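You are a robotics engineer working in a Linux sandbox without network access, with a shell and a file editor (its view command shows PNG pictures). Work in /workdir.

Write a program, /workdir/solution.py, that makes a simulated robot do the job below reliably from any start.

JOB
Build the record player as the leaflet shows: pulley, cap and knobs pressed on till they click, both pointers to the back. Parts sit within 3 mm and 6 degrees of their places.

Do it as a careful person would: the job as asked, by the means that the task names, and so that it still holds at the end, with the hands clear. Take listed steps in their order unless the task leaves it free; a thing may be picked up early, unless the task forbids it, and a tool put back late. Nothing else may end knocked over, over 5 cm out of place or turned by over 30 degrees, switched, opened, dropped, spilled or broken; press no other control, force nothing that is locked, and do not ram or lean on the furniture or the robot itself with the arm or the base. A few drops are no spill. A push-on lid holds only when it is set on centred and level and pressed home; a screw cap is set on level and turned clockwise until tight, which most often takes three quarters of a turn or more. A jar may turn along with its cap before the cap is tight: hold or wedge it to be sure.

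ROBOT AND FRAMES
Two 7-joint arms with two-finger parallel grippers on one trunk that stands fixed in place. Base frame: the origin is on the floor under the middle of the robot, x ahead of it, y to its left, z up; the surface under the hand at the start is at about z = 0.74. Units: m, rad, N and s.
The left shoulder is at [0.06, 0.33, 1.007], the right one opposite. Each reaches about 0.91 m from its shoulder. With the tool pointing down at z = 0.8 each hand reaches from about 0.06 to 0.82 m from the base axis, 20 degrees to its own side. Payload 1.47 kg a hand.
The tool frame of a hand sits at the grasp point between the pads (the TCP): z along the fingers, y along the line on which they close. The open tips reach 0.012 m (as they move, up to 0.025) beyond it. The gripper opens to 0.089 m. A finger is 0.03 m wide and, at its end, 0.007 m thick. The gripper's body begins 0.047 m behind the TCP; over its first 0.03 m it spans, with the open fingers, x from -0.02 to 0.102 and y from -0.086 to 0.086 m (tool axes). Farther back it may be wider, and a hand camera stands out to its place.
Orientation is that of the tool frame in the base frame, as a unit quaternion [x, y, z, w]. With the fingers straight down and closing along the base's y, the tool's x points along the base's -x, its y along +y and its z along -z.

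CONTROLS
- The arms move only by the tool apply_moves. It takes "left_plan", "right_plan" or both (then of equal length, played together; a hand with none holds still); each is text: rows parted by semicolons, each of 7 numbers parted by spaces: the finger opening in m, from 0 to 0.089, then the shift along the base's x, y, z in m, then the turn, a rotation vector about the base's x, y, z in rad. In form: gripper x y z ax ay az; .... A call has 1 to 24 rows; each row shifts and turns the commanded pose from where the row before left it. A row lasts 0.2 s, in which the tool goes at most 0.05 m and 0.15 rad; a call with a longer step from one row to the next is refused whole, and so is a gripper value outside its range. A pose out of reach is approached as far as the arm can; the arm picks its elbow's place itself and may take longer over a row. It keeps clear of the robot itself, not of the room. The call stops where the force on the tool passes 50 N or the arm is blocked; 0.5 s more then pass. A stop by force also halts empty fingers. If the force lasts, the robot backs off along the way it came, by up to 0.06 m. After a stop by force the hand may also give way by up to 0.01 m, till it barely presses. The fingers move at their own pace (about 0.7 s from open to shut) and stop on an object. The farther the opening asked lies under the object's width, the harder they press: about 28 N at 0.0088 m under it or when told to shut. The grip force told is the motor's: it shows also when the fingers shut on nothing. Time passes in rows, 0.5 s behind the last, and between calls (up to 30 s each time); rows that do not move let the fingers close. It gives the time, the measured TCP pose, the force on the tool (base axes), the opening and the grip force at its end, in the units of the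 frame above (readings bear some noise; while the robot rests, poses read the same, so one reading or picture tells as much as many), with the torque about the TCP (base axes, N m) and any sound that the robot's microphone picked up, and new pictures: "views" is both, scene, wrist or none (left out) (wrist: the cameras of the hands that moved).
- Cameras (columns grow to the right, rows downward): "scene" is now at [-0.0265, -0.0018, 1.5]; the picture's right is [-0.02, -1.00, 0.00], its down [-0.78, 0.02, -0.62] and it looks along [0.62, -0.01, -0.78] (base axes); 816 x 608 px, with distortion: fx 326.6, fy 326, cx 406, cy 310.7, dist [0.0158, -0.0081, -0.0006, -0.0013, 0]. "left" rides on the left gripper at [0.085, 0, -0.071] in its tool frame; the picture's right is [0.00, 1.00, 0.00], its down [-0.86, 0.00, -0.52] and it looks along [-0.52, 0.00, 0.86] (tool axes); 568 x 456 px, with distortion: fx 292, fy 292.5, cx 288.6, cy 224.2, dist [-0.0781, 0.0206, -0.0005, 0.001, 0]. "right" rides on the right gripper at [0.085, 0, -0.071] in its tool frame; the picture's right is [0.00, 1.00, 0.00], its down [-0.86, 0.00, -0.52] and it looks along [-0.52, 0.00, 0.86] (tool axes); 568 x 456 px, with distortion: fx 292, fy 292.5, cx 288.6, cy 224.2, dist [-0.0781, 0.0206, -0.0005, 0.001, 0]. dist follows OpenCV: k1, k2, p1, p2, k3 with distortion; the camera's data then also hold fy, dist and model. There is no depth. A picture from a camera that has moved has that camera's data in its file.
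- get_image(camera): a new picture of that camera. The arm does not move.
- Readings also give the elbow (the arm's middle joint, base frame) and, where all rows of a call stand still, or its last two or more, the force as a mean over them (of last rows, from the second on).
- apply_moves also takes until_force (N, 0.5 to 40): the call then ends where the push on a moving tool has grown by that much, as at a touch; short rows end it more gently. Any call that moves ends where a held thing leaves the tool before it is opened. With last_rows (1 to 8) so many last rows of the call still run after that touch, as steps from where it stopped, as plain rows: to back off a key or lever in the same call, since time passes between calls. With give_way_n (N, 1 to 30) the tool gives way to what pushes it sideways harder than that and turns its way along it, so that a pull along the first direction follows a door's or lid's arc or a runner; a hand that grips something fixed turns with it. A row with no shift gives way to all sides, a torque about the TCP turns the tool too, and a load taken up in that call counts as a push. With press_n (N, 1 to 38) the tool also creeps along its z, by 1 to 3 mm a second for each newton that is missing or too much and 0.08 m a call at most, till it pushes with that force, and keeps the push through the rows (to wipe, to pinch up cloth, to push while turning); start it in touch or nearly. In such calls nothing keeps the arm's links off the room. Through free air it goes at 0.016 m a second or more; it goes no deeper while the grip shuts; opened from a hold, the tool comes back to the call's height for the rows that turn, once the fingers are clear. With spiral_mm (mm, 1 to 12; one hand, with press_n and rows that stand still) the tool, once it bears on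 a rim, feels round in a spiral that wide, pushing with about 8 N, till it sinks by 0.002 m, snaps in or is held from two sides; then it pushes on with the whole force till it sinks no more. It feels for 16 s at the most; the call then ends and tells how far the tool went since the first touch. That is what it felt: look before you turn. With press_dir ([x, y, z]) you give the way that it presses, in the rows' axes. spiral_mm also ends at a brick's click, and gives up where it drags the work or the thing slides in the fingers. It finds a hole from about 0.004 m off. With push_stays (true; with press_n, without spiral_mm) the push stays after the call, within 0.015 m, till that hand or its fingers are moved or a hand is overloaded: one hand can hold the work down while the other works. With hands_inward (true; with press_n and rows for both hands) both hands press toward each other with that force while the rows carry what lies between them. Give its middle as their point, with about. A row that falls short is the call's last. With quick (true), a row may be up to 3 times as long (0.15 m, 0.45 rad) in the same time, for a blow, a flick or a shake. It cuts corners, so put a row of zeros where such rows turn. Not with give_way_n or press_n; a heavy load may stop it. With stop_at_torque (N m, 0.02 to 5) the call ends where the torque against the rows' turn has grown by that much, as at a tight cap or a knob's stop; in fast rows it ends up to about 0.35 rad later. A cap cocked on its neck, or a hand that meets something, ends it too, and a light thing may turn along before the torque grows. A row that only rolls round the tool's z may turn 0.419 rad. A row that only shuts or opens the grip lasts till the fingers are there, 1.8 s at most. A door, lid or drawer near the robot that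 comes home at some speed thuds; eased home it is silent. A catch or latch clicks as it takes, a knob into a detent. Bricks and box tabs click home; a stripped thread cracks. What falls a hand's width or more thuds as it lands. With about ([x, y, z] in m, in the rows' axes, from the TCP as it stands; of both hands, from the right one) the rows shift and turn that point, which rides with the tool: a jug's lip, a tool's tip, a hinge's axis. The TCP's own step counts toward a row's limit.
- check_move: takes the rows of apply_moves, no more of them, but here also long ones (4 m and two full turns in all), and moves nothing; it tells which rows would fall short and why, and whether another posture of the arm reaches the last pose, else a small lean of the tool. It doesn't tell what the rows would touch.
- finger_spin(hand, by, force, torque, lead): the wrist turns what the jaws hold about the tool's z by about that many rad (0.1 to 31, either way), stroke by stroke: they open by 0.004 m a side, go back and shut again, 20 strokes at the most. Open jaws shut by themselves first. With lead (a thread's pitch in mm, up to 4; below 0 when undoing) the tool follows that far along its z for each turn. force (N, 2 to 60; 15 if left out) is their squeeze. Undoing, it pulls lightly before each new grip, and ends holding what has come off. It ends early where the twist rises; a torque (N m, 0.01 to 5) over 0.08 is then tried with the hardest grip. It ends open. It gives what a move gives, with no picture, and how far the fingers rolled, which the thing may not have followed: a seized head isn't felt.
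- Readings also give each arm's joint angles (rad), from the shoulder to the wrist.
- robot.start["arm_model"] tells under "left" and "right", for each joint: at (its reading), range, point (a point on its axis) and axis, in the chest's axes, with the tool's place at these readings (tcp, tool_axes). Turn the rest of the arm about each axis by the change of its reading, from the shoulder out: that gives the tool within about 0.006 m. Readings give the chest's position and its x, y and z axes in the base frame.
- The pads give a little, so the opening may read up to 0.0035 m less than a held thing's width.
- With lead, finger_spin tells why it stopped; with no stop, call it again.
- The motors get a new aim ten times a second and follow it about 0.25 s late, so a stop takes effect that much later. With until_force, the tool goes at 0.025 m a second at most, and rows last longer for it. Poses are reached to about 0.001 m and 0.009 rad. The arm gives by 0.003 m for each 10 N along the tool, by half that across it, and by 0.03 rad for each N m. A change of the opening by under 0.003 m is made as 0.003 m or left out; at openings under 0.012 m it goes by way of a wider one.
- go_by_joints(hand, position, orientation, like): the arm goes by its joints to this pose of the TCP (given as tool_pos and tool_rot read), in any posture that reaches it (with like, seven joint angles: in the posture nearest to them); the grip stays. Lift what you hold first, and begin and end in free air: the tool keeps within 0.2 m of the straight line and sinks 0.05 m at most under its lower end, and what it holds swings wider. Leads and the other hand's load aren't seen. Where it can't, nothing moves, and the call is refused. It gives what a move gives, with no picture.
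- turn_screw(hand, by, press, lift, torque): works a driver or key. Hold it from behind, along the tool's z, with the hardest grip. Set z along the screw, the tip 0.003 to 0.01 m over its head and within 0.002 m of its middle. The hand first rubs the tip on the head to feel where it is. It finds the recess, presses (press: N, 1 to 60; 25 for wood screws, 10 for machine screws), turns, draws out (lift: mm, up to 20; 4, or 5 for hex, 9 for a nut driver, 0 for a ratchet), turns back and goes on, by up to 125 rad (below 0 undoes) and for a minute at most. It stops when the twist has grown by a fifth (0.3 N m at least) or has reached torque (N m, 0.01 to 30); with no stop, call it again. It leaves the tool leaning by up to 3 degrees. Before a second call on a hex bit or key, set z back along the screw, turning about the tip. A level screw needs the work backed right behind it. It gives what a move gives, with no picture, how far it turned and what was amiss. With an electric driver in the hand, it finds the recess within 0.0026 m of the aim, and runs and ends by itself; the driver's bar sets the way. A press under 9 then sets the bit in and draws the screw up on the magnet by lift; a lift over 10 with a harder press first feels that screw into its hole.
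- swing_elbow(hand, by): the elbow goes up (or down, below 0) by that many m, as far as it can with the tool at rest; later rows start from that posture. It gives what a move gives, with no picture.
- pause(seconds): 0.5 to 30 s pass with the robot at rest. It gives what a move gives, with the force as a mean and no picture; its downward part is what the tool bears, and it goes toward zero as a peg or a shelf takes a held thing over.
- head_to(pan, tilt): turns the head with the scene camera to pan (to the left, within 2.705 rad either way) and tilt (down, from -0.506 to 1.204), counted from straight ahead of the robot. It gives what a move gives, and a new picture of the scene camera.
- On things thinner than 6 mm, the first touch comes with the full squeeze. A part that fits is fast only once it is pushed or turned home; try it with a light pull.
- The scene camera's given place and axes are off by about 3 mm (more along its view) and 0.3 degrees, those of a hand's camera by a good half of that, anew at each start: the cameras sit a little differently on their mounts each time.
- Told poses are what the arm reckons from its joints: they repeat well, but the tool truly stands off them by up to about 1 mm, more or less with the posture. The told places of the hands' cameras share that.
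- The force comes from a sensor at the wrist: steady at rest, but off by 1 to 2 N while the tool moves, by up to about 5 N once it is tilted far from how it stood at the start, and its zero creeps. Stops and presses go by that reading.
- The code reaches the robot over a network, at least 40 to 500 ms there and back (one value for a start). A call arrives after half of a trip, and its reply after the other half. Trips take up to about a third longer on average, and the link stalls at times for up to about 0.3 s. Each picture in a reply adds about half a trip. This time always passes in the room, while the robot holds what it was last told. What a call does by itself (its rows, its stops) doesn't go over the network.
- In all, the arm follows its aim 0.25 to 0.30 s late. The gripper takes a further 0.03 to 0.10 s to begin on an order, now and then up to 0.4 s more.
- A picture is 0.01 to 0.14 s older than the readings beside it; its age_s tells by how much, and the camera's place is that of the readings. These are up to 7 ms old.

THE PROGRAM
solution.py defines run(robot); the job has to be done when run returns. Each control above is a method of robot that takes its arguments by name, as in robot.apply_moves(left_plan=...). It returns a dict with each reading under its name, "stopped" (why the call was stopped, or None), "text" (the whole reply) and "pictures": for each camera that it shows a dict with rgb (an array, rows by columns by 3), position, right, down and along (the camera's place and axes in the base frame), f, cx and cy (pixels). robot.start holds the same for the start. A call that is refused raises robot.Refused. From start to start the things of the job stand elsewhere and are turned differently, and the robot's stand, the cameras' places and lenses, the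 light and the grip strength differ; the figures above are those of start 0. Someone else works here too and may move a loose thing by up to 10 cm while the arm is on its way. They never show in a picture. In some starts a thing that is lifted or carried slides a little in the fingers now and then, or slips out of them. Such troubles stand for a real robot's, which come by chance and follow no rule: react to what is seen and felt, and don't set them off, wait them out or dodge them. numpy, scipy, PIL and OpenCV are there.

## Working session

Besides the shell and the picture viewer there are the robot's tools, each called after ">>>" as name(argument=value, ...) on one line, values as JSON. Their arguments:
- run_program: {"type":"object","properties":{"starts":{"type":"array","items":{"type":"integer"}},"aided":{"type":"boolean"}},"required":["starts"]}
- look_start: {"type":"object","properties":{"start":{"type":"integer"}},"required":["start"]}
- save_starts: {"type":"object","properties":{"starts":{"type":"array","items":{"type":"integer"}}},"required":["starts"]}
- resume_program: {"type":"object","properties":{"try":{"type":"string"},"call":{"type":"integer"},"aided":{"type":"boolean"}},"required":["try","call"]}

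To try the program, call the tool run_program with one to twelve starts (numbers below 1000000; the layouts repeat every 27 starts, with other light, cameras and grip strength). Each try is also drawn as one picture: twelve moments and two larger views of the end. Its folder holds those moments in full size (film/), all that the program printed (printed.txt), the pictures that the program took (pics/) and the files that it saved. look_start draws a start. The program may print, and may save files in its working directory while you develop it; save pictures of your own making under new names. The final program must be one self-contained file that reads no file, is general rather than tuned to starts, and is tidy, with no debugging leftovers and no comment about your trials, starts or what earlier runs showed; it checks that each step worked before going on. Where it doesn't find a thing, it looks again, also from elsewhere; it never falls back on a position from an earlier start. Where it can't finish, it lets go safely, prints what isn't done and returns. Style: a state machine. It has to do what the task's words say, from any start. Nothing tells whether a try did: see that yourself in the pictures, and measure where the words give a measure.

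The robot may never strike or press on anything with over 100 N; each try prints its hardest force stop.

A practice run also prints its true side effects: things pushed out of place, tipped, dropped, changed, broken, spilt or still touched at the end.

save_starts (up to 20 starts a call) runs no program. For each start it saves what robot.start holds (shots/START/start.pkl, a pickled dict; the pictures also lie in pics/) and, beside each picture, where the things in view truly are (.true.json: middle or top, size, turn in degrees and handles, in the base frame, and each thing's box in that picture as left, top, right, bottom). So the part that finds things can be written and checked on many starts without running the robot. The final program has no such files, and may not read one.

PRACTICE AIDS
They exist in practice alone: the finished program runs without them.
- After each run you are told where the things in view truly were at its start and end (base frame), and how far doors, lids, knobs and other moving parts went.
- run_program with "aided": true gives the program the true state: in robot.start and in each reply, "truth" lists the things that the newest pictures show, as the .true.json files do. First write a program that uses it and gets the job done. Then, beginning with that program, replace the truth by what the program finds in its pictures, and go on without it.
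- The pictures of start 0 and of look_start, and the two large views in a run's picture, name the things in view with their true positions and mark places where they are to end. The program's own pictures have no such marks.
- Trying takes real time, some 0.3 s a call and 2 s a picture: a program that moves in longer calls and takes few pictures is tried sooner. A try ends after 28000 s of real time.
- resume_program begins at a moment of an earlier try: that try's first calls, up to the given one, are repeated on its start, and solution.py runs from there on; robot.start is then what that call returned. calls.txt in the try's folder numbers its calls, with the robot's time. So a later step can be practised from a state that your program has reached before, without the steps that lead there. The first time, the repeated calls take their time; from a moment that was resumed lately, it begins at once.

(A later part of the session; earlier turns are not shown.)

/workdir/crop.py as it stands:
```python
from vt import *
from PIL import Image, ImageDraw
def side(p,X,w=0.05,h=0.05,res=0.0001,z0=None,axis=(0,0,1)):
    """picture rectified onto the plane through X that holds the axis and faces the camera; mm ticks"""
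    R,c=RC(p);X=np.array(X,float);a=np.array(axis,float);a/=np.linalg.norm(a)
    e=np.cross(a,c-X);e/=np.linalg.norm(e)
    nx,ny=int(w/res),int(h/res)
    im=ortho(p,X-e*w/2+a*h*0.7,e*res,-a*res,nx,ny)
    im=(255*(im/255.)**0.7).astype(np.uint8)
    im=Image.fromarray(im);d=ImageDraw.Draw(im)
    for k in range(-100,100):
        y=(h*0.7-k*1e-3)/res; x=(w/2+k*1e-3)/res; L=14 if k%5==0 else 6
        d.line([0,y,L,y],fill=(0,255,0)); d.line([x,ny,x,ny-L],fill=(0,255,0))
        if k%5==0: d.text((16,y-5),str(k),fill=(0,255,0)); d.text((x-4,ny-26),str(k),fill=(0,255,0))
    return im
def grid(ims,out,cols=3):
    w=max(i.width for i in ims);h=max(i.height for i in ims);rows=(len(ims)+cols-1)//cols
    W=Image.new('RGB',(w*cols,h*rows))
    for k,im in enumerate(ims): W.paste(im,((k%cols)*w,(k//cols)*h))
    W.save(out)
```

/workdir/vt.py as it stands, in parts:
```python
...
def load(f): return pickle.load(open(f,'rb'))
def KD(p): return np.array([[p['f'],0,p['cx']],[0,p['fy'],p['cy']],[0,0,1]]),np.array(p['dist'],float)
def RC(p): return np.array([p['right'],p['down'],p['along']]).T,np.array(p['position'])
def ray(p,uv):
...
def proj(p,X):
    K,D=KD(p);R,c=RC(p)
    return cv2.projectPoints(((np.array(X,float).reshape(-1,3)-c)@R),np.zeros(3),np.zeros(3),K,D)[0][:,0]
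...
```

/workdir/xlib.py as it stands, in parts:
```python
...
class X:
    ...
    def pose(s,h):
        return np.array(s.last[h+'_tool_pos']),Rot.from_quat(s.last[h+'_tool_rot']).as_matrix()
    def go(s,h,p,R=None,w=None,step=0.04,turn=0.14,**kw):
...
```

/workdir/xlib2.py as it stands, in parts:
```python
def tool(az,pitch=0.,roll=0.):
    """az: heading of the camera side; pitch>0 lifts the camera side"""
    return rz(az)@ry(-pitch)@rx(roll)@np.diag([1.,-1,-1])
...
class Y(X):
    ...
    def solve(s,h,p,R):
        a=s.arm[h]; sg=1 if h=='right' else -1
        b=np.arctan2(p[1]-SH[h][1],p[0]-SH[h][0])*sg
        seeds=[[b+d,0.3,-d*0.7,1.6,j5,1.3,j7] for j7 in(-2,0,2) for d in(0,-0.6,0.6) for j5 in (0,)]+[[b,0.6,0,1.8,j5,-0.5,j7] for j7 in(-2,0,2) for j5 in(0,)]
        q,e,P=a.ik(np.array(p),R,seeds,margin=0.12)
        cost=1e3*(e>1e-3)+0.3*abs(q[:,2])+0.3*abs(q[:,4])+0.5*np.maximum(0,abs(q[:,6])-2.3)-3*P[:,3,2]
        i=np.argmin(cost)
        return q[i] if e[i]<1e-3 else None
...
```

View /workdir/v/a.png

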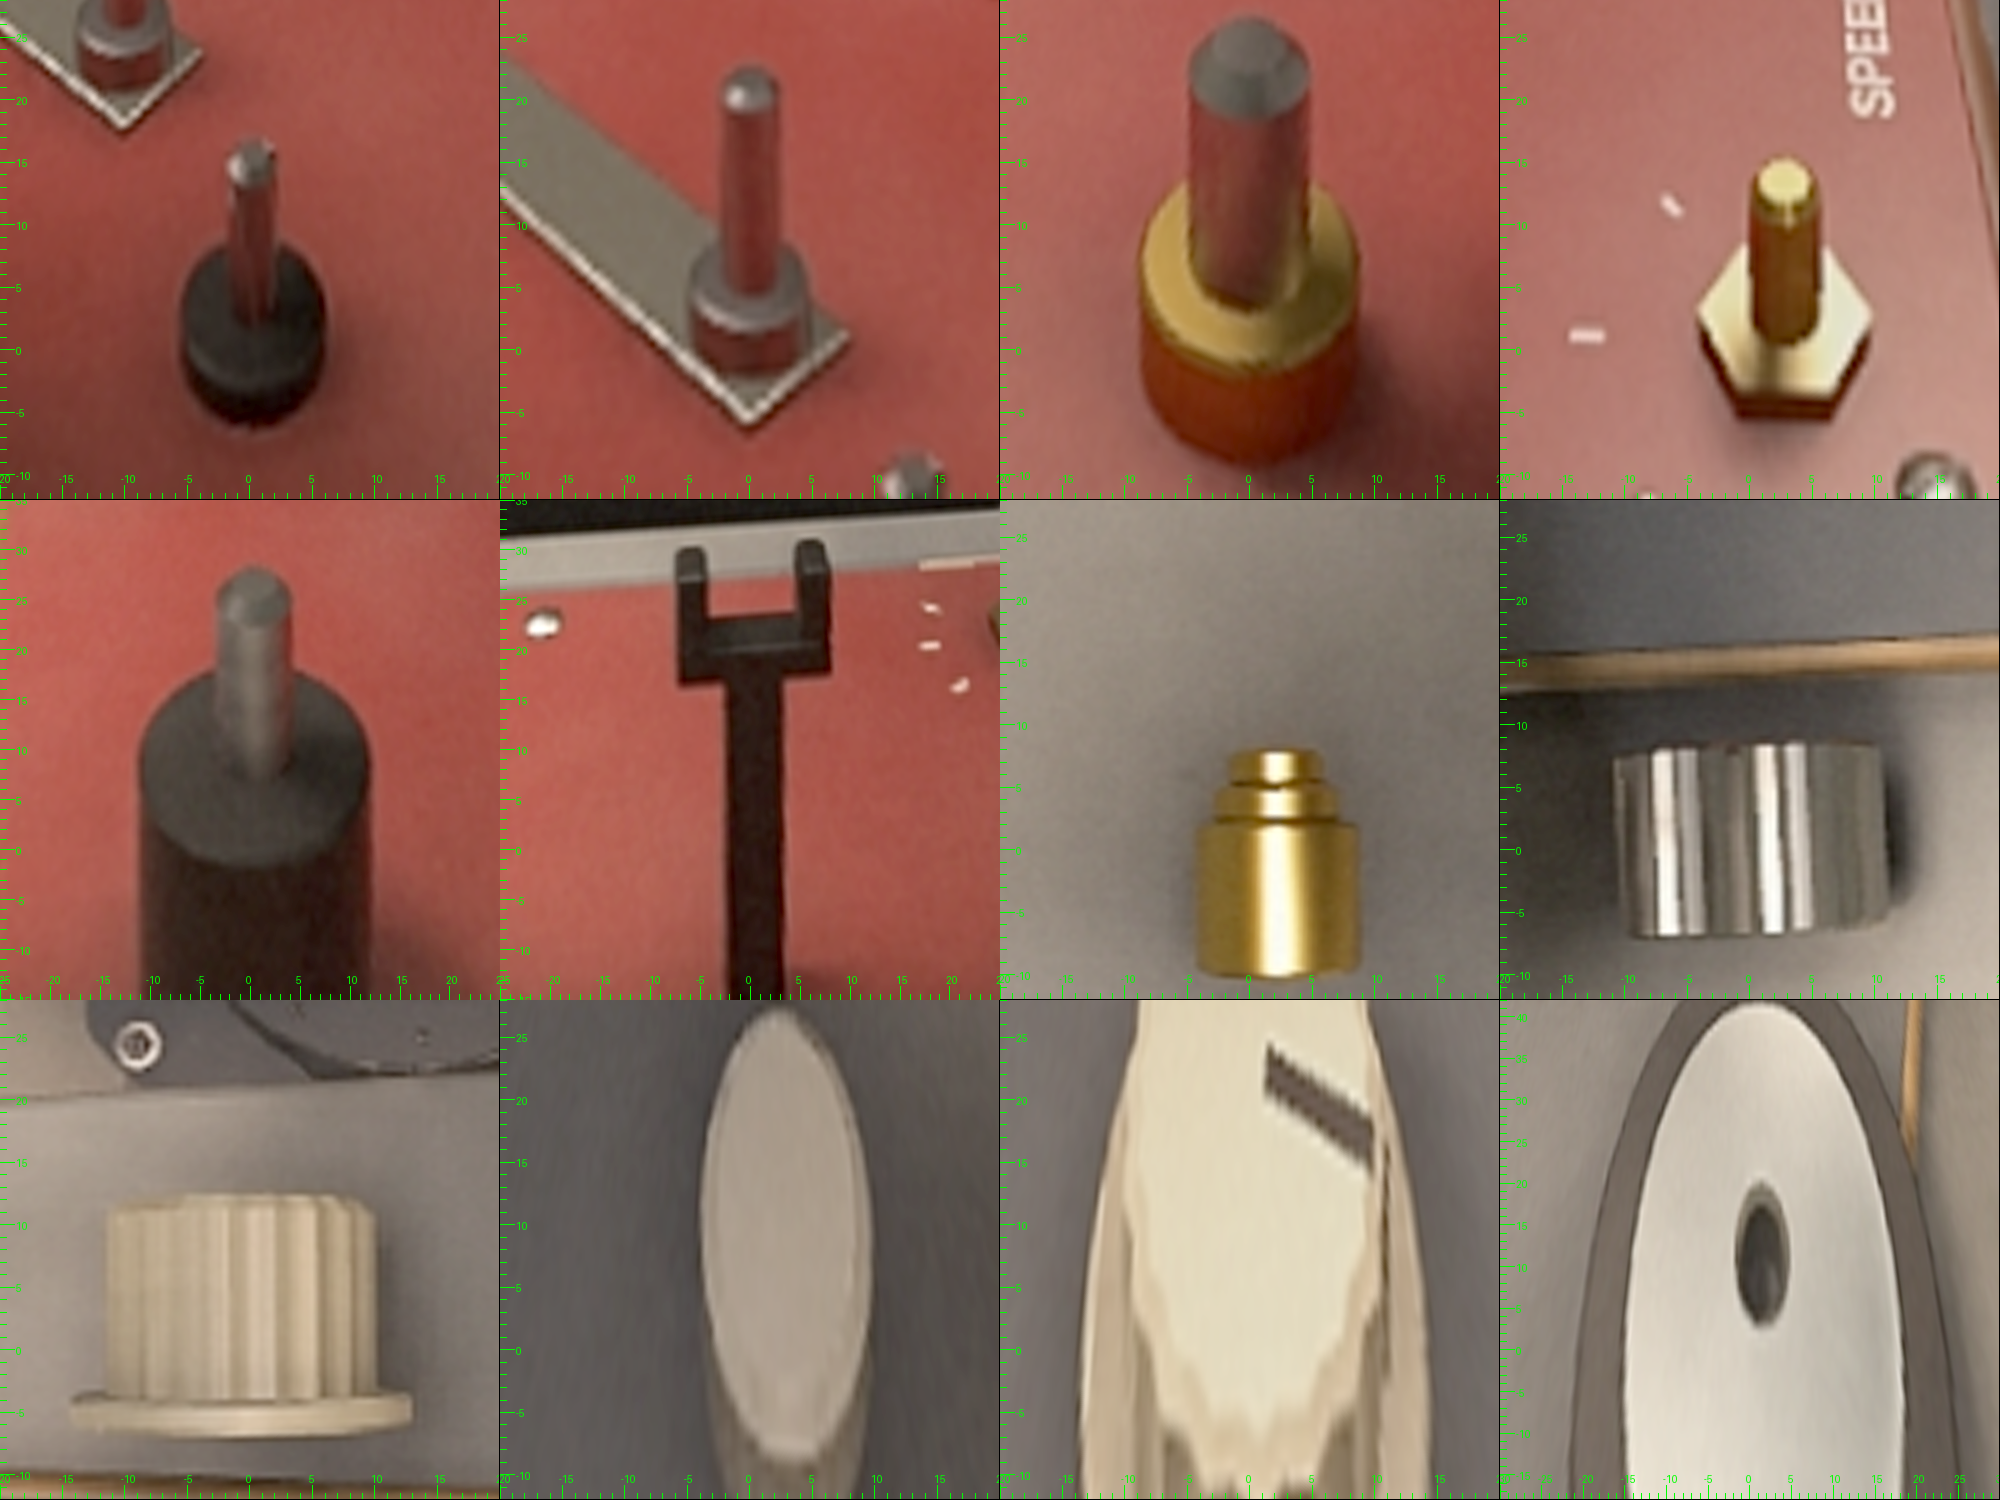

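```bash
mkdir -p /workdir/src; cd /workdir; cat > src/a_geom.py <<'E'
import cv2
import numpy as np
from scipy.spatial.transform import Rotation

MM = 0.001
X, Y, Z = np.eye(3)


# ---------------------------------------------------------------- geometry

def unit(v):
    return v / np.maximum(np.linalg.norm(v, axis=-1, keepdims=True), 1e-12)


def rot(vector):
    return Rotation.from_rotvec(vector).as_matrix()


def rotvec(matrix):
    return Rotation.from_matrix(matrix).as_rotvec()


def heading(v):
    return np.arctan2(v[..., 1], v[..., 0])


def level(angle):
    return np.array([np.cos(angle), np.sin(angle), 0.0])


def wrap(angle):
    return (angle + np.pi) % (2 * np.pi) - np.pi


def angle_between(a, b):
    return np.arccos(np.clip(unit(a) @ unit(b), -1, 1))


def swing(a, b):
    """The shortest turn that takes direction a to direction b."""
    axis = np.cross(a, b)
    if np.linalg.norm(axis) < 1e-9:
        axis = np.cross(a, X if abs(a[0]) < 0.9 else Y)
    return rot(unit(axis) * angle_between(a, b))


class Pose:
    def __init__(self, R=np.eye(3), p=np.zeros(3)):
        self.R, self.p = np.array(R, float), np.array(p, float)

    def __matmul__(self, other):
        return Pose(self.R @ other.R, self(other.p))

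    def __call__(self, points):
        return np.asarray(points) @ self.R.T + self.p

    @property
    def inv(self):
        return Pose(self.R.T, -self.p @ self.R)

    @property
    def axis(self):
        return self.R[:, 2]

    def moved(self, shift, turn=np.zeros(3)):
        return Pose(rot(turn) @ self.R, self.p + shift)
E
cat > src/b_shape.py <<'E'


# ------------------------------------------------------------------ shapes

class Shape:
    """A rigid thing made of cones and blocks, with the edges that show in a picture.

    It is described in mm and kept in m.
    """

    def __init__(self, step):
        self.step = step
        self.points, self.tangents = np.zeros((0, 3)), np.zeros((0, 3))
        self.frames, self.origins = np.zeros((0, 3, 3)), np.zeros((0, 3))
        self.halves, self.tapers = np.zeros((0, 3)), np.zeros((0, 2))
        self.limbs = np.zeros((0, 2))

    def _edge(self, points, tangents):
        self.points = np.vstack([self.points, points * MM])
        self.tangents = np.vstack([self.tangents, np.broadcast_to(tangents, points.shape)])

    def _solid(self, frame, origin, half, radius=1e4, slope=0.0):
        self.frames = np.vstack([self.frames, [frame]])
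        self.origins = np.vstack([self.origins, np.array(origin) * MM])
        self.halves = np.vstack([self.halves, np.array(half) * MM])
        self.tapers = np.vstack([self.tapers, [radius * MM, slope]])

    def _stations(self, length, step=None):
        count = int(length / (step or self.step) + 0.63)
        return (np.arange(count) + 0.5) / max(count, 1)

    def ring(self, radius, z, at=(0, 0, 0), frame=np.eye(3), step=None):
        turn = 2 * np.pi * self._stations(2 * np.pi * radius, step)
        c, s, one = np.cos(turn), np.sin(turn), np.ones(len(turn))
        self._edge(np.c_[radius * c, radius * s, z * one] @ frame.T + at, np.c_[-s, c, 0 * one] @ frame.T)
        return self

    def line(self, *corners, step=None):
        corners = np.array(corners, float)
        for a, b in zip(corners, corners[1:]):
            self._edge(a + self._stations(np.linalg.norm(b - a), step)[:, None] * (b - a), unit(b - a))
        return self

    def cone(self, z0, z1, r0, r1=None, at=(0, 0, 0), frame=np.eye(3), rims=(0, 1), step=None):
        r1 = r0 if r1 is None else r1
        for z, r in np.array([(z0, r0), (z1, r1)])[list(rims)]:
            self.ring(r, z, at, frame, step)
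        along = (self._stations(z1 - z0, step) - 0.5) * (z1 - z0) * MM
        self.limbs = np.vstack([self.limbs, np.c_[np.full(len(along), len(self.origins)), along]])
        widest = max(r0, r1)
        self._solid(frame, frame[:, 2] * (z0 + z1) / 2 + at, (widest, widest, (z1 - z0) / 2),
                    (r0 + r1) / 2, (r1 - r0) / (z1 - z0))
        return self

    def block(self, middle, size, yaw=0.0, drawn=True, step=None):
        frame, half = rot(Z * np.radians(yaw)), np.array(size) / 2
        self._solid(frame, middle, half)
        for k in range(3 if drawn else 0):
            for signs in ((1, 1, 1), (1, 1, -1), (1, -1, 1), (1, -1, -1)):
                end = np.roll(signs, k) * half
                self.line(middle + frame @ end, middle + frame @ (end - 2 * half[k] * np.eye(3)[k]), step=step)
        return self

    def hides(self, points, eye, grown=-0.2 * MM):
        """Which points lie behind this shape as seen from eye, all in the shape's frame."""
        start = np.einsum('sij,smi->smj', self.frames, points - self.origins[:, None], optimize=True)
        way = np.einsum('sij,si->sj', self.frames, eye - self.origins)[:, None] - start + 1e-12
        half = (self.halves + grown)[:, None]
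        a, b = (-half - start) / way, (half - start) / way
        enter, leave = np.maximum(np.minimum(a, b).max(2), 0), np.minimum(np.maximum(a, b).min(2), 1)
        r = self.tapers[:, :1] + grown + self.tapers[:, 1:] * start[..., 2]
        dr = self.tapers[:, 1:] * way[..., 2]
        qa = (way[..., :2] ** 2).sum(2) - dr ** 2
        qb = (way[..., :2] * start[..., :2]).sum(2) - r * dr
        qc = (start[..., :2] ** 2).sum(2) - r ** 2
        t = np.array([enter, leave, np.clip(-qb / (qa + 1e-15), enter, leave)])
        return ((enter < leave) & (((qa * t + 2 * qb) * t + qc).min(0) < 0)).any(0)

    def outline(self, eye):
        """Points and directions of all edges, with the cones' flanks as they show from eye."""
        index, z = self.limbs[:, 0].astype(int), self.limbs[:, 1]
        frames, (radius, slope) = self.frames[index], self.tapers[index].T
        seen = np.einsum('sij,si->sj', frames, eye - self.origins[index])
        spread = np.arccos(np.clip((radius + slope * seen[:, 2]) / np.hypot(*seen[:, :2].T), -1, 1))
        points, tangents = [self.points], [self.tangents]
        for turn in (heading(seen) + spread, heading(seen) - spread):
            c, s, r = np.cos(turn), np.sin(turn), radius + slope * z
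            points.append(np.einsum('sij,sj->si', frames, np.c_[r * c, r * s, z]) + self.origins[index])
            tangents.append(np.einsum('sij,sj->si', frames, np.c_[slope * c, slope * s, np.ones(len(z))]))
        return np.vstack(points), np.vstack(tangents)

    def distance(self, points):
        """How far points, in the shape's frame, lie outside it."""
        local = np.einsum('sij,smi->smj', self.frames, points - self.origins[:, None], optimize=True)
        over = np.abs(local) - self.halves[:, None]
        flank = np.hypot(local[..., 0], local[..., 1]) - self.tapers[:, :1]
        side = np.maximum(np.linalg.norm(np.maximum(over[..., :2], 0), axis=2), flank)
        outside = np.hypot(side, np.maximum(over[..., 2], 0))
        return np.where(outside > 0, outside, np.maximum(over.max(2), flank)).min(0)
E
cat > dv.py <<'E'
# offline helpers
import pickle,sys,time
exec(open('/workdir/src/a_geom.py').read()); exec(open('/workdir/src/b_shape.py').read())
from PIL import Image,ImageDraw
np.set_printoptions(precision=4,suppress=True,linewidth=170)
NOM=Pose(np.array([[0,1,0],[-0.8565,0,-0.5162],[-0.5162,0,0.8565]]).T,[0.085,0,-0.071])
def sample(im,uv):
    uv=np.asarray(uv,np.float32); sh=uv.shape[:-1]; uv=uv.reshape(len(uv),-1,2)
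    return cv2.remap(im,uv,None,cv2.INTER_LINEAR,borderMode=cv2.BORDER_REPLICATE).reshape(*sh,-1)
class V:
    def __init__(s,pic,hand,reading):
        s.pic=pic; s.hand=hand; s.rgb=pic['rgb']
        s.told=Pose(Rotation.from_matrix(np.array([pic['right'],pic['down'],pic['along']]).T).as_matrix(),pic['position'])
        s.tool=Pose(Rotation.from_quat(reading[hand+'_tool_rot']).as_matrix(),reading[hand+'_tool_pos']); s.width=reading[hand+'_width']
        s.cam=s.told
        f=cv2.GaussianBlur(s.rgb.astype(np.float32),(0,0),0.5)
        lum=cv2.GaussianBlur(f.mean(2),(0,0),2.5)[...,None]+50
        s.gx=cv2.Scharr(f,-1,1,0)/32/lum; s.gy=cv2.Scharr(f,-1,0,1)/32/lum
    def project(s,P,cam=None):
        cam=cam or s.cam; q=(P-cam.p)@cam.R; z=np.maximum(q[...,2],1e-3); x,y=q[...,0]/z,q[...,1]/z
        k1,k2,p1,p2,k3=s.pic['dist']; r=np.minimum(x*x+y*y,3); g=1+r*(k1+r*(k2+r*k3))
        return np.stack([(x*g+2*p1*x*y+p2*(r+2*x*x))*s.pic['f']+s.pic['cx'],(y*g+p1*(r+2*y*y)+2*p2*x*y)*s.pic['fy']+s.pic['cy']],-1)
def grip_shape(w):
    w=w*1000; ext=12+13*np.sqrt(max(0,1-(w/89)**2))
    g=Shape(5).block((0,0,-90),(90,180,86))
    for s in(-1,1):
        g.block((0,s*(w/2+6),ext-30),(30,12,60)).block((0,s*(w/2+30),ext-55),(34,50,40))
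    return g
def edges(v,shape,pose,others=()):
    eye=pose.inv(v.cam.p); P,T=shape.outline(eye)
    ok=~shape.hides(P,eye); W=pose(P); uv=v.project(W); t=v.project(W+1e-4*T@pose.R.T)-uv
    n=unit(t[:,::-1]*[1,-1])
    ok&=(uv[:,0]>4)&(uv[:,0]<563)&(uv[:,1]>4)&(uv[:,1]<415)&((W-v.cam.p)@v.cam.axis>0.02)
    ok&=~grip_shape(v.width).hides(v.tool.inv(W),v.tool.inv(v.cam.p),0.003)
    for sh,po in others: ok&=~sh.hides(po.inv(W),po.inv(v.cam.p),0.001)
    return W,uv,n,ok
def match(v,uv,n,sig):
    k=np.arange(-2.5*sig-1,2.5*sig+1.01,0.5); q=uv[:,None]+k[:,None]*n[:,None]
    gx,gy=sample(v.gx,q),sample(v.gy,q)
    a=np.linalg.norm(gx*n[:,None,:1]+gy*n[:,None,1:],axis=2); b=np.linalg.norm(gx*n[:,None,1:]-gy*n[:,None,:1],axis=2)
    s=np.maximum(a-1.5*b,0)
    pk=(a[:,1:-1]>=a[:,:-2])&(a[:,1:-1]>a[:,2:]); sat=(s**2/(s**2+0.06**2))[:,1:-1]
    w=pk*sat*np.exp(-k[1:-1]**2/2/sig**2); i=w.argmax(1); r=np.arange(len(i))
    l,m,h=a[r,i],a[r,i+1],a[r,i+2]
    d=k[i+1]+0.5*np.clip(0.5*(l-h)/(l-2*m+h-1e-9),-.5,.5)
    return d,w[r,i]
def overlay(v,items,center=None,half=40,zoom=6):
    if center is None: box=(0,0,568,456)
    else:
        c=np.round(v.project(np.array(center))).astype(int); box=(c[0]-half,c[1]-half,c[0]+half,c[1]+half)
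    im=Image.fromarray((255*(v.rgb/255.)**0.75).astype(np.uint8)).crop(box); im=im.resize((im.width*zoom,im.height*zoom),Image.BICUBIC); d=ImageDraw.Draw(im)
    for sh,po in items:
        W,uv,n,ok=edges(v,sh,po)
        for u in uv[ok]:
            x,y=(u-box[:2]+0.5)*zoom; d.rectangle([x-1,y-1,x,y],fill=(0,255,255))
    return im.rotate(180)
def grid(ims,out,cols=3):
    w=max(i.width for i in ims);h=max(i.height for i in ims);rows=(len(ims)+cols-1)//cols
    W=Image.new('RGB',(w*min(cols,len(ims)),h*rows))
    for k,im in enumerate(ims): W.paste(im,((k%cols)*w,(k//cols)*h))
    W.save(out)
def loadv(f):
    d=pickle.load(open(f,'rb')); r=d['reading']
    h=min(('left','right'),key=lambda h:np.linalg.norm(np.array(r[h+'_tool_pos'])-d['position']))
    v=V(d,h,r); v.name=f.split('/')[-1][:-4]; v.truth=d.get('truth'); v.q=r[h+'_joint angles']; return v
def setcal(v,cal,own=np.zeros(6)):
    c=cal+own
    v.cam=v.told.moved(v.tool.R@c[:3],v.tool.R@c[3:])
def bundle(views,builds,params,cal,sigs,prior=2.0,own=(0.3e-3,0.001),calprior=(0.003,0.005),verbose=True):
    """builds: list of f(params)->(shape,pose); params dict name->value (mm or deg)"""
    names=list(params); x0=np.array([params[n] for n in names],float); x=x0.copy()
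    hands=sorted(cal); ow=np.zeros((len(views),6)); nP=len(names); N=nP+6*len(hands)+6*len(views)
    for sig in sigs:
        H=np.zeros((N,N)); g=np.zeros(N); tot=0; sw=0
        for v,o in zip(views,ow): setcal(v,cal[v.hand],o)
        for build in builds:
            sh,po=build(dict(zip(names,x)))
            alts=[]
            for j in range(nP):
                y=x.copy(); y[j]+=1e-4; s2,p2=build(dict(zip(names,y)))
                same=s2.points.shape==sh.points.shape and s2.limbs.shape==sh.limbs.shape
                if same and not(np.array_equal(s2.points,sh.points) and np.array_equal(s2.origins,sh.origins) and np.array_equal(s2.tapers,sh.tapers) and np.array_equal(p2.R,po.R) and np.array_equal(p2.p,po.p)): alts.append((j,s2,p2))
            for k,v in enumerate(views):
                W,uv,n,ok=edges(v,sh,po,getattr(build,'others',()))
                ok&=np.linalg.norm(W-v.cam.p,axis=1)<0.32
                if ok.sum()<5: continue
                W,uv,n=W[ok],uv[ok],n[ok]; d,w=match(v,uv,n,sig)
                JX=np.stack([((v.project(W+1e-6*e)-uv)*n).sum(1)/1e-6 for e in np.eye(3)],1)
                J=np.zeros((len(W),N))
                for j,s2,p2 in alts:
                    J[:,j]=((p2(s2.outline(p2.inv(v.cam.p))[0][ok])-W)*JX).sum(1)/1e-4
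                Jc=-np.hstack([JX@v.tool.R,np.cross(W-v.cam.p,JX)@v.tool.R])
                a=nP+6*hands.index(v.hand); J[:,a:a+6]=Jc; a=nP+6*len(hands)+6*k; J[:,a:a+6]=Jc
                H+=J.T@(J*w[:,None]); g+=J.T@(w*d); tot+=(w*d*d).sum(); sw+=w.sum()
        pr=np.r_[np.full(nP,1/prior**2),np.tile(np.repeat(1/np.array(calprior)**2,3),len(hands)),np.tile(np.repeat(1/np.array(own)**2,3),len(views))]
        cur=np.r_[x-x0,np.concatenate([cal[h] for h in hands]),ow.ravel()]
        dx=np.linalg.solve(H+np.diag(pr),g-pr*cur)
        x+=dx[:nP]
        for i,h in enumerate(hands): cal[h]=cal[h]+dx[nP+6*i:nP+6*i+6]
        ow+=dx[nP+6*len(hands):].reshape(-1,6)
        if verbose: print('sig %.1f rms %.3f w %.0f'%(sig,np.sqrt(tot/sw),sw))
    for v,o in zip(views,ow): setcal(v,cal[v.hand],o)
    sd=np.sqrt(np.diag(np.linalg.inv(H+np.diag(pr))))[:nP]
    return dict(zip(names,x)),dict(zip(names,sd)),ow
E
cat > fitpl.py <<'E'
from dv import *
import glob
R='runs/005_start23/'
views=[loadv(R+n+'.pkl') for n in 'top motor0 motor90 motor-90 motortop speedtop speed90 voltop pillar0 pillar90 pillar-90 pillartop rest0 rest90 rest-90'.split()]
P=dict(z=0,mx=3.5,my=93,mr=6,mh=3,mpr=2,mpt=15.5,ix=-24.5,iy=85.3,ir=5,ih=5,ipr=2.5,ipt=22,sx=3.5,sy=36,sr=9,sh=6,spr=5,spt=25,ax=-86,ay=115.5,bx=-86,by=-52,kh=2.2,kr=3,kt=13,nr=7,na=0,
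 px=66,py=-99,pr=11.7,ph=23,ppr=3.5,ppt=38,fx=-38.5,fy=-99,fw=5,fb=34,ft=37,ftop=44,fo=13,fi=7.5,stx=-39.5,sty=72.5,stl=47,stw=10.5,sta=41,sth=1,dx=104,dy=133,scx=95,scy=125,scr=3)
def build(p):
    globals().update(p)
    s=Shape(1.5)
    def pin(x,y,r,h,pr,pt,ch,z0=0):
        s.cone(z0,h,r,at=(x,y,0)).cone(h,pt-ch,pr,at=(x,y,0)).cone(pt-ch,pt,pr,pr-ch,at=(x,y,0),rims=(1,))
    pin(mx,my,mr,mh,mpr,mpt,0.8); pin(ix,iy,ir,ih,ipr,ipt,0.9,1); pin(sx,sy,sr,sh,spr,spt,2); pin(px,py,pr,ph,ppr,ppt,1.4)
    for x,y in((ax,ay),(bx,by)):
        s.cone(kh,kt-.8,kr,at=(x,y,0)).cone(kt-.8,kt,kr,kr-.8,at=(x,y,0),rims=(1,))
        t=np.radians(na+60*np.arange(7))
        s.line(*np.c_[x+nr*np.cos(t),y+nr*np.sin(t),0*t+kh]).line(*np.c_[x+nr*np.cos(t),y+nr*np.sin(t),0*t])
        s._solid(np.eye(3),(x,y,kh/2),(7,7,kh/2),6.5)
    s.block((fx,fy,fb/2),(fw,fw,fb),step=3).block((fx,fy,(fb+ft)/2),(fw,fo,ft-fb))
    for g in(-1,1): s.block((fx,fy+g*(fo+fi)/4,(ft+ftop)/2),(fw,(fo-fi)/2,ftop-ft))
    s.block((stx,sty,sth/2),(stl,stw,sth),sta,drawn=False)
    F=rot(Z*np.radians(sta)); s.line(*[F@[a*stl/2,b*stw/2,sth/2]+[stx,sty,0] for a,b in((1,1),(1,-1),(-1,-1),(-1,1),(1,1))],step=2.5)
    for a in(-1,1):
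        for b in(-1,1): s.ring(scr,0,(a*scx,b*scy,0))
    return s,Pose(p=[0.477,-0.025,0.811+z*MM])
cal={'left':np.zeros(6),'right':np.zeros(6)}
Q,sd,ow=bundle(views,[build],{},cal,[5,5,4,4,3,3],own=(1e-5,1e-5)) if 0 else (0,0,0)
fixed=lambda p:build({**P,**p})
bundle(views,[fixed],dict(z=0),cal,[6,5,4,4,3,3,2,2],own=(1e-4,2e-4))
print(cal)
Q,sd,ow=bundle(views,[build],P,cal,[2.5,2,2,1.5,1.5,1,1,1,.8,.8,.8,.8,.8])
print({k:(round(float(Q[k]),2)) for k in Q}); print(cal); print(ow*1e3)
pickle.dump((Q,cal),open('pl23.pkl','wb'))
sh,po=build(Q)
grid([overlay(v,[(sh,po)],zoom=2) for v in views if v.name in('motor0','motor90','rest90','speed90')],'v/a.png',2)
E
time python3 fitpl.py
```

```text
sig 6.0 rms 2.987 w 3625
sig 5.0 rms 2.101 w 3859
sig 4.0 rms 1.606 w 3936
sig 4.0 rms 1.465 w 4089
sig 3.0 rms 1.206 w 3971
sig 3.0 rms 1.186 w 3995
sig 2.0 rms 0.946 w 3704
sig 2.0 rms 0.941 w 3699
{'left': array([ 0.0018,  0.0004,  0.0002, -0.0037, -0.0056, -0.005 ]), 'right': array([ 0.0023, -0.0002, -0.0033, -0.0024, -0.0052, -0.006 ])}
sig 2.5 rms 1.446 w 3354
sig 2.0 rms 0.885 w 3775
sig 2.0 rms 0.689 w 4013
sig 1.5 rms 0.509 w 3873
sig 1.5 rms 0.472 w 3923
sig 1.0 rms 0.398 w 3721
sig 1.0 rms 0.425 w 3650
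sig 1.0 rms 0.400 w 3702
sig 0.8 rms 0.363 w 3548
sig 0.8 rms 0.361 w 3559
sig 0.8 rms 0.359 w 3559
sig 0.8 rms 0.358 w 3559
sig 0.8 rms 0.359 w 3557
{'z': 0.52, 'mx': 3.72, 'my': 93.17, 'mr': 6.01, 'mh': 3.01, 'mpr': 1.95, 'mpt': 15.54, 'ix': -25.01, 'iy': 84.83, 'ir': 4.54, 'ih': 5.48, 'ipr': 2.44, 'ipt': 21.64, 'sx': 4.16, 'sy': 35.07, 'sr': 8.76, 'sh': 7.32, 'spr': 4.94, 'spt': 24.54, 'ax': -87.47, 'ay': 115.66, 'bx': -86.1, 'by': -52.16, 'kh': 2.49, 'kr': 2.87, 'kt': 13.02, 'nr': 7.13, 'na': 0.4, 'px': 66.12, 'py': -98.96, 'pr': 11.85, 'ph': 23.33, 'ppr': 3.93, 'ppt': 40.54, 'fx': -38.74, 'fy': -99.77, 'fw': 5.69, 'fb': 34.78, 'ft': 37.41, 'ftop': 45.19, 'fo': 15.42, 'fi': 9.7, 'stx': -40.22, 'sty': 71.81, 'stl': 51.19, 'stw': 11.29, 'sta': 40.44, 'sth': 1.3, 'dx': 104.0, 'dy': 133.0, 'scx': 95.78, 'scy': 126.45, 'scr': 1.85}
{'left': array([ 0.0019,  0.0004, -0.0023, -0.0002, -0.0011, -0.0088]), 'right': array([ 0.0019, -0.0001, -0.0044, -0.0018, -0.0022, -0.0078])}
[[-0.9553  0.4995  0.0993 -0.7271 -1.6082 -1.1566]
 [-0.1877 -0.5075 -0.2464  0.7233 -0.6178  0.708 ]
 [ 0.2648  0.3599 -0.4803 -0.4568 -0.0018 -0.4736]
 [-1.2976 -0.2198  0.0319  0.3112 -0.8322 -0.1619]
 [ 0.1656 -0.1855  0.3525  0.1424  0.3947 -0.0347]
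 [ 0.2664  0.2312  0.0944 -0.2227  0.3369 -0.2391]
 [-0.2194  0.3918 -0.0417 -0.6447 -0.4216  0.128 ]
 [ 1.0266 -0.0656  0.267   0.1386  1.0985 -0.2791]
 [-0.1159 -0.2379 -0.0722 -0.7364 -0.3231  0.197 ]
 [ 0.3738 -0.8147 -0.157   1.7693  0.2398  0.1261]
 [ 0.4003  0.3275  0.0455 -1.1371  1.0687 -0.0184]
 [-0.4009 -0.0054  0.0619  1.0036 -0.9287  0.1356]
 [-0.1574  0.4564  0.2455 -0.4994 -0.2611 -0.1152]
 [-0.2722 -0.5102 -0.0443  1.1022 -0.3156  0.0434]
 [ 1.1464  0.284  -0.2229 -0.8483  2.039   0.4751]]
real	0m15.034s
user	0m22.888s
sys	0m0.324s
```

View /workdir/v/a.png

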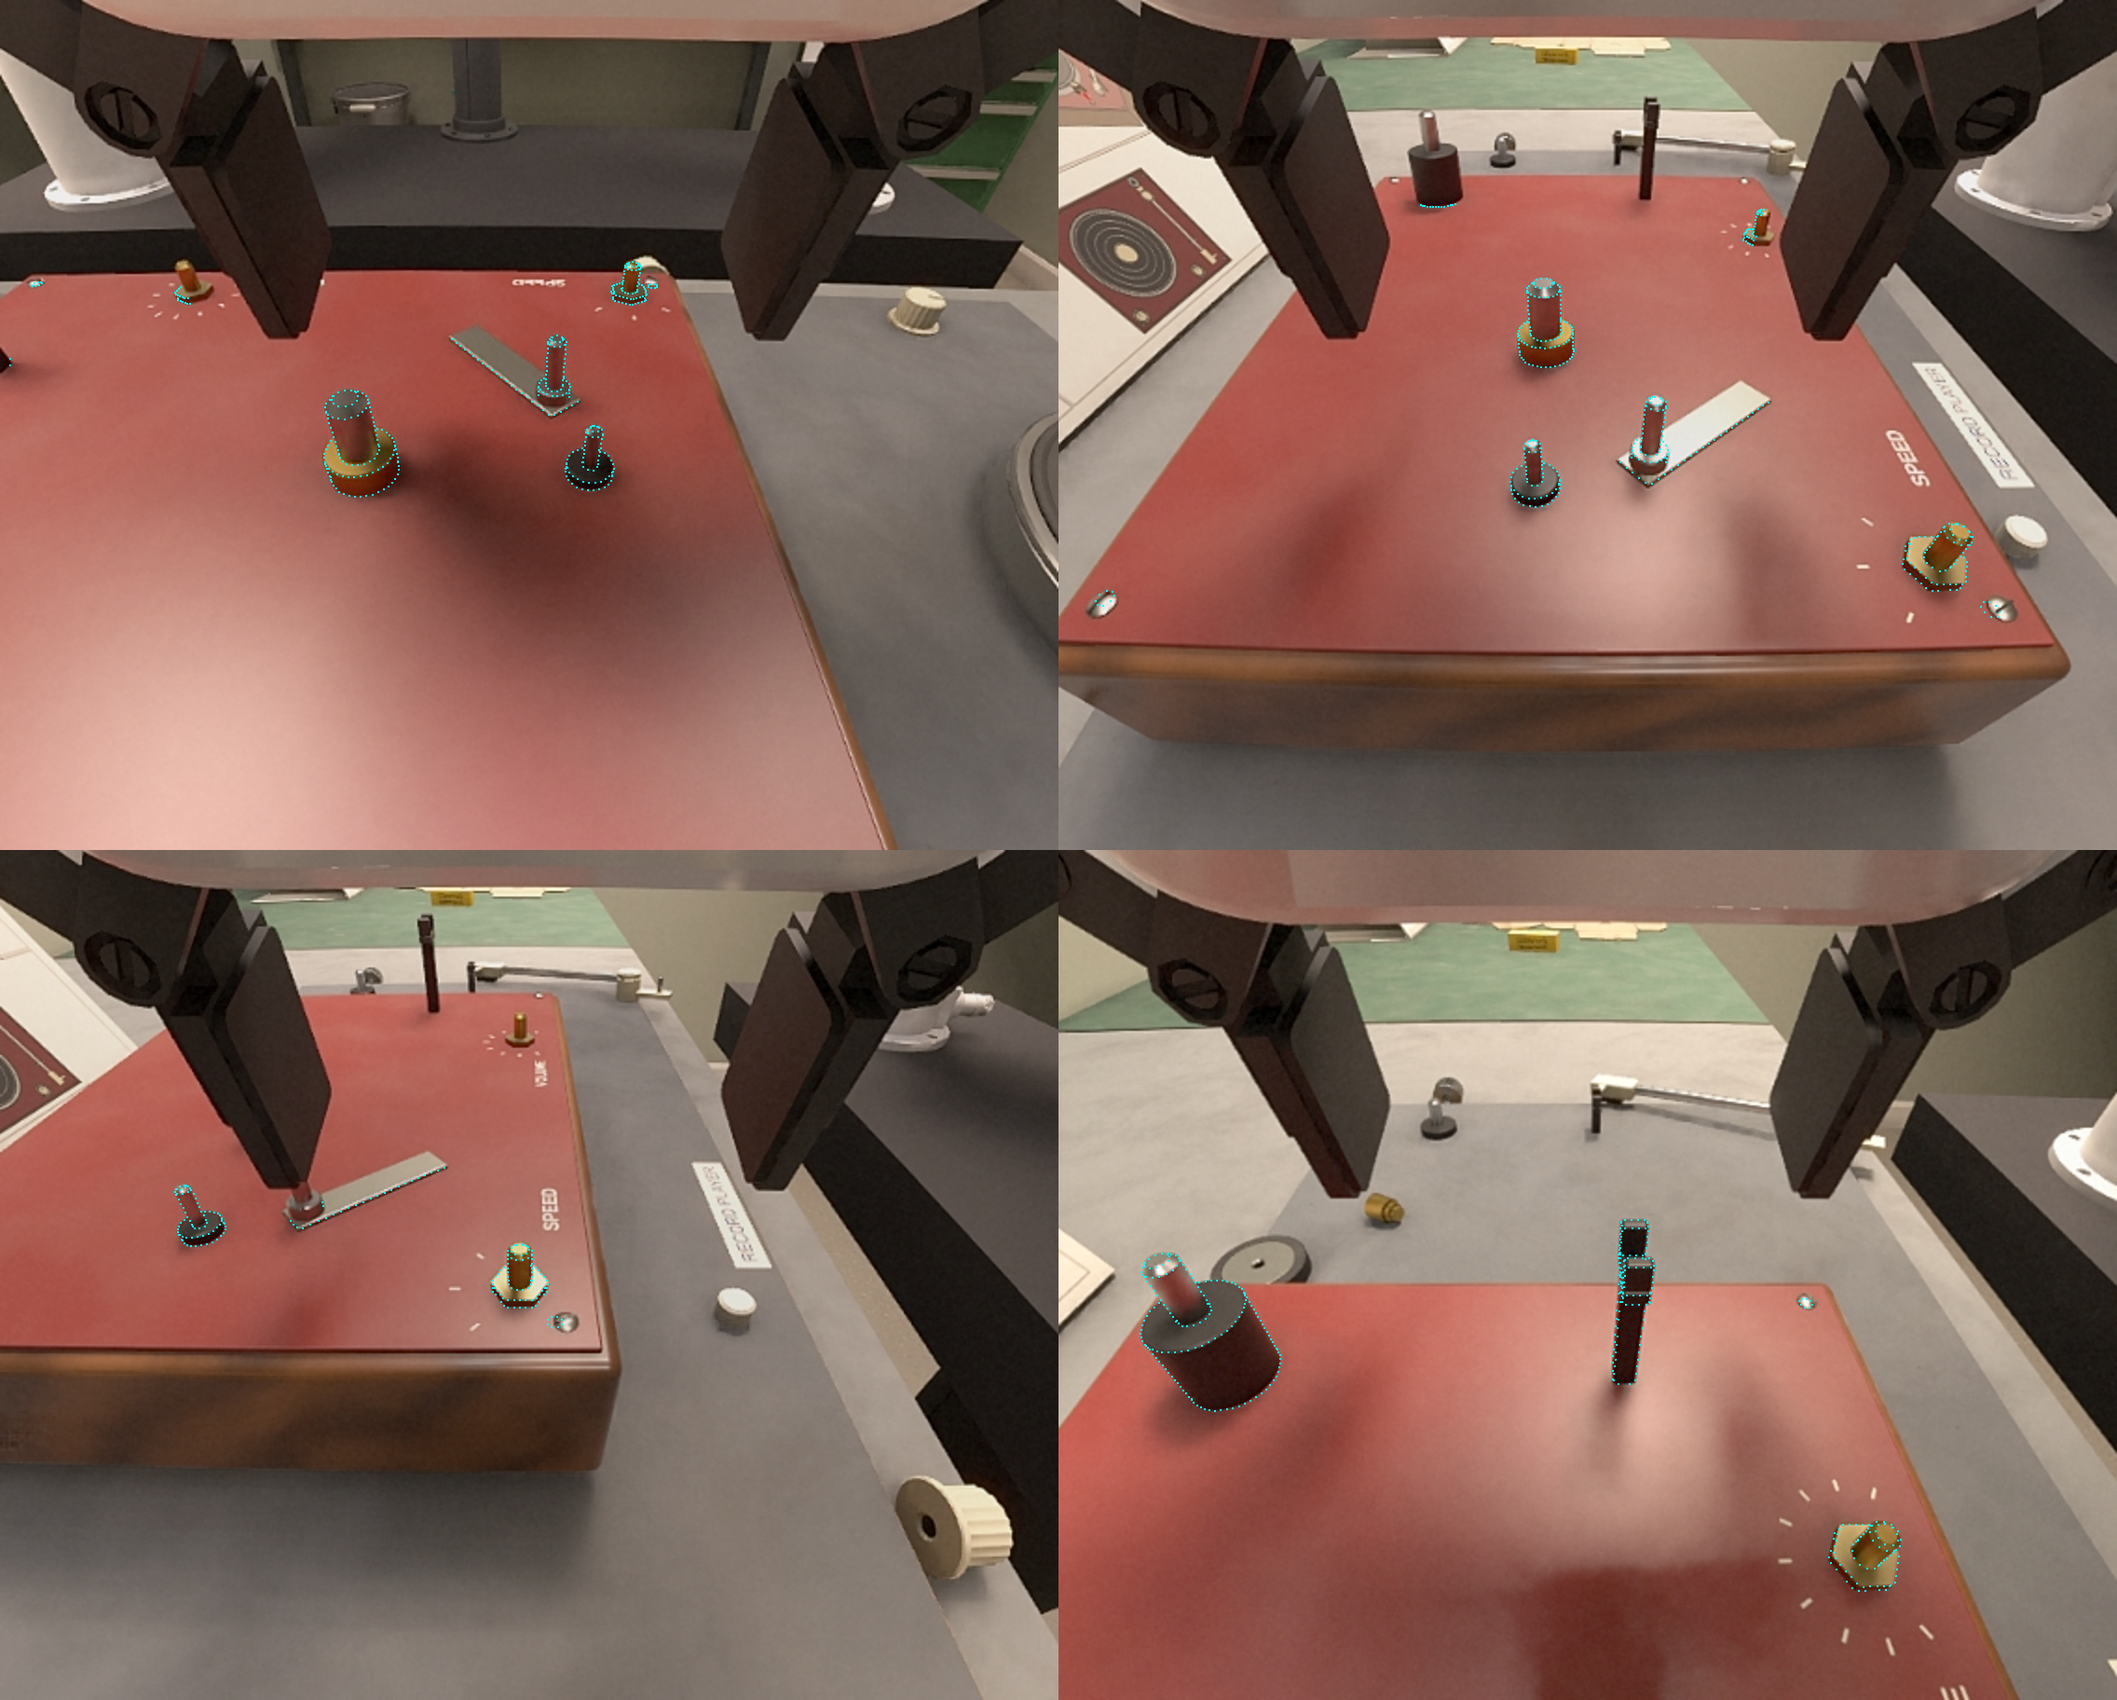

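```bash
cd /workdir; python3 - <<'E'
import re
s=open('dv.py').read()
s=s.replace("g=Shape(5).block((0,0,-90),(90,180,86))","g=Shape(5).block((0,0,-90),(40,110,86))").replace("(34,50,40))","(30,44,30))").replace("ext-55)","ext-58)")
open('dv.py','w').write(s)
E
cat > fitparts.py <<'E'
from dv import *
import glob
R='runs/005_start23/'
Q,cal=pickle.load(open('pl23.pkl','rb'))
def VS(names):
    vs=[loadv(R+n+'.pkl') for n in names.split()]
    return vs
def pose(p): return Pose(rot(Z*np.radians(p['yaw']))@rot(Y*np.radians(p['tilt']))@rot(X*np.radians(p.get('roll',0))),np.array([p['x'],p['y'],p['z']])*MM)
ims=[]
def run(name,vs,P,mk,posekeys=('x','y','z','yaw','tilt'),half=45,show=2):
    def b(p):
        p={**P,**p}; return mk(p),pose(p)
    c={k:v.copy() for k,v in cal.items()}
    import dv
    def fit(keys,sigs,prior):
        for v in vs: setcal(v,cal[v.hand]); v.told0=v.told; v.told=v.cam
        q,sd,ow=bundle(vs,[b],{k:P[k] for k in keys},{h:np.zeros(6) for h in cal},sigs,prior=prior,calprior=(1e-6,1e-6),own=(4e-4,5e-4),verbose=False)
        for v in vs: v.told=v.told0
        P.update(q)
    fit(posekeys,[5,4,3,3,2,2,1.5,1.5],6)
    fit([k for k in P if k in posekeys or k not in('x','y','z','yaw','tilt','roll')],[2,2,1.5,1.5,1,1,1,.8,.8,.8],1.5)
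    print(name,{k:round(float(v),2) for k,v in P.items()})
    sh,po=b({})
    for v in vs[:show]: ims.append(overlay(v,[(sh,po)],po.p,half,int(500/2/half)))
run('pulley',VS('pul0 pul1 pul2 idler pillar0'),dict(x=551,y=-273,z=757.3,yaw=152,tilt=90,r=6.5,h1=3,r2=4.9,h2=6,r3=3.8,h3=9,b=2.3),
    lambda p:Shape(1).cone(-9,p['h1'],p['r']).cone(p['h1'],p['h2'],p['r2']).cone(p['h2'],p['h3'],p['r3']).ring(p['b'],-9),half=31)
run('cw',VS('cw0 cw1 pul2'),dict(x=547,y=-429,z=750.5,yaw=93,tilt=90,r=10.8,h=7.5,b=3),lambda p:Shape(1).cone(-p['h'],p['h'],p['r']).ring(p['b'],p['h']).ring(p['b'],-p['h']),half=41)
mk=lambda p:Shape(1).cone(-9,p['s'],p['R']).cone(p['s'],p['h'],p['r']).ring(p['b'],-9)
run('knob',VS('knobl0 knobl1 speed90'),dict(x=263,y=128,z=751,yaw=181,tilt=90,R=13.5,s=-7,r=10.7,h=9,b=3.3),mk,half=50)
run('knob',VS('knob knobl1 platter'),dict(x=309,y=280,z=760,yaw=0,tilt=0,R=13.5,s=-7,r=10.7,h=9,b=3.3),mk,('x','y','z'),half=50,show=1)
run('cap',VS('cap knobl0 speed90 motortop speedtop'),dict(x=308,y=45,z=755.7,yaw=0,tilt=0,r=6.8,h=4.75),lambda p:Shape(1).cone(-p['h'],p['h'],p['r']),('x','y','z'),half=31)
run('idler',VS('idler pul0 pul1 pul2 pillar0'),dict(x=601,y=-227,z=755.5,yaw=0,tilt=0,r=21,h=4.5,d=15.5,b=3.3,hd=4.5),lambda p:Shape(1.5).cone(-p['h'],p['h'],p['r']).ring(p['d'],p['hd']).ring(p['b'],p['hd']),('x','y','z'),half=62,show=3)
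grid(ims,'v/a.png',4)
E
python3 fitparts.py; python3 - <<'E'
from crop import *
R='runs/005_start23/'
L=lambda n:load(R+n+'.pkl')
def cr(n,X,h,z):
    p=L(n);c=proj(p,X)[0].astype(int)
    return Image.fromarray(p['rgb']).crop((c[0]-h,c[1]-h,c[0]+h,c[1]+h)).resize((600,600),Image.BICUBIC).rotate(180)
hub=[0.29,-0.35,0.76];head=[0.425,-0.41,0.76]
grid([cr('arm0',hub,50,0),cr('arm90',hub,70,0),cr('rest0',hub,40,0),cr('arm0',head,50,0),cr('cw0',head,45,0),cr('rest90',head,30,0)],'v/b.png',3)
E
```

```text
pulley {'x': 552.51, 'y': -271.63, 'z': 758.08, 'yaw': 153.68, 'tilt': 91.72, 'r': 6.79, 'h1': 2.83, 'r2': 5.12, 'h2': 5.71, 'r3': 3.84, 'h3': 8.84, 'b': 1.74}
cw {'x': 548.2, 'y': -428.1, 'z': 750.44, 'yaw': 93.29, 'tilt': 88.77, 'r': 10.81, 'h': 7.18, 'b': 3.4}
knob {'x': 260.92, 'y': 127.66, 'z': 752.28, 'yaw': 182.27, 'tilt': 87.65, 'R': 13.36, 's': -8.99, 'r': 9.88, 'h': 8.63, 'b': 3.3}
knob {'x': 307.53, 'y': 279.12, 'z': 762.03, 'yaw': 0.0, 'tilt': 0.0, 'R': 14.05, 's': -8.76, 'r': 10.76, 'h': 5.92, 'b': 3.3}
cap {'x': 306.32, 'y': 44.21, 'z': 755.42, 'yaw': 0.0, 'tilt': 0.0, 'r': 7.04, 'h': 3.97}
idler {'x': 600.86, 'y': -226.59, 'z': 758.13, 'yaw': 0.0, 'tilt': 0.0, 'r': 21.49, 'h': 3.9, 'd': 16.23, 'b': 3.34, 'hd': 4.24}
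```

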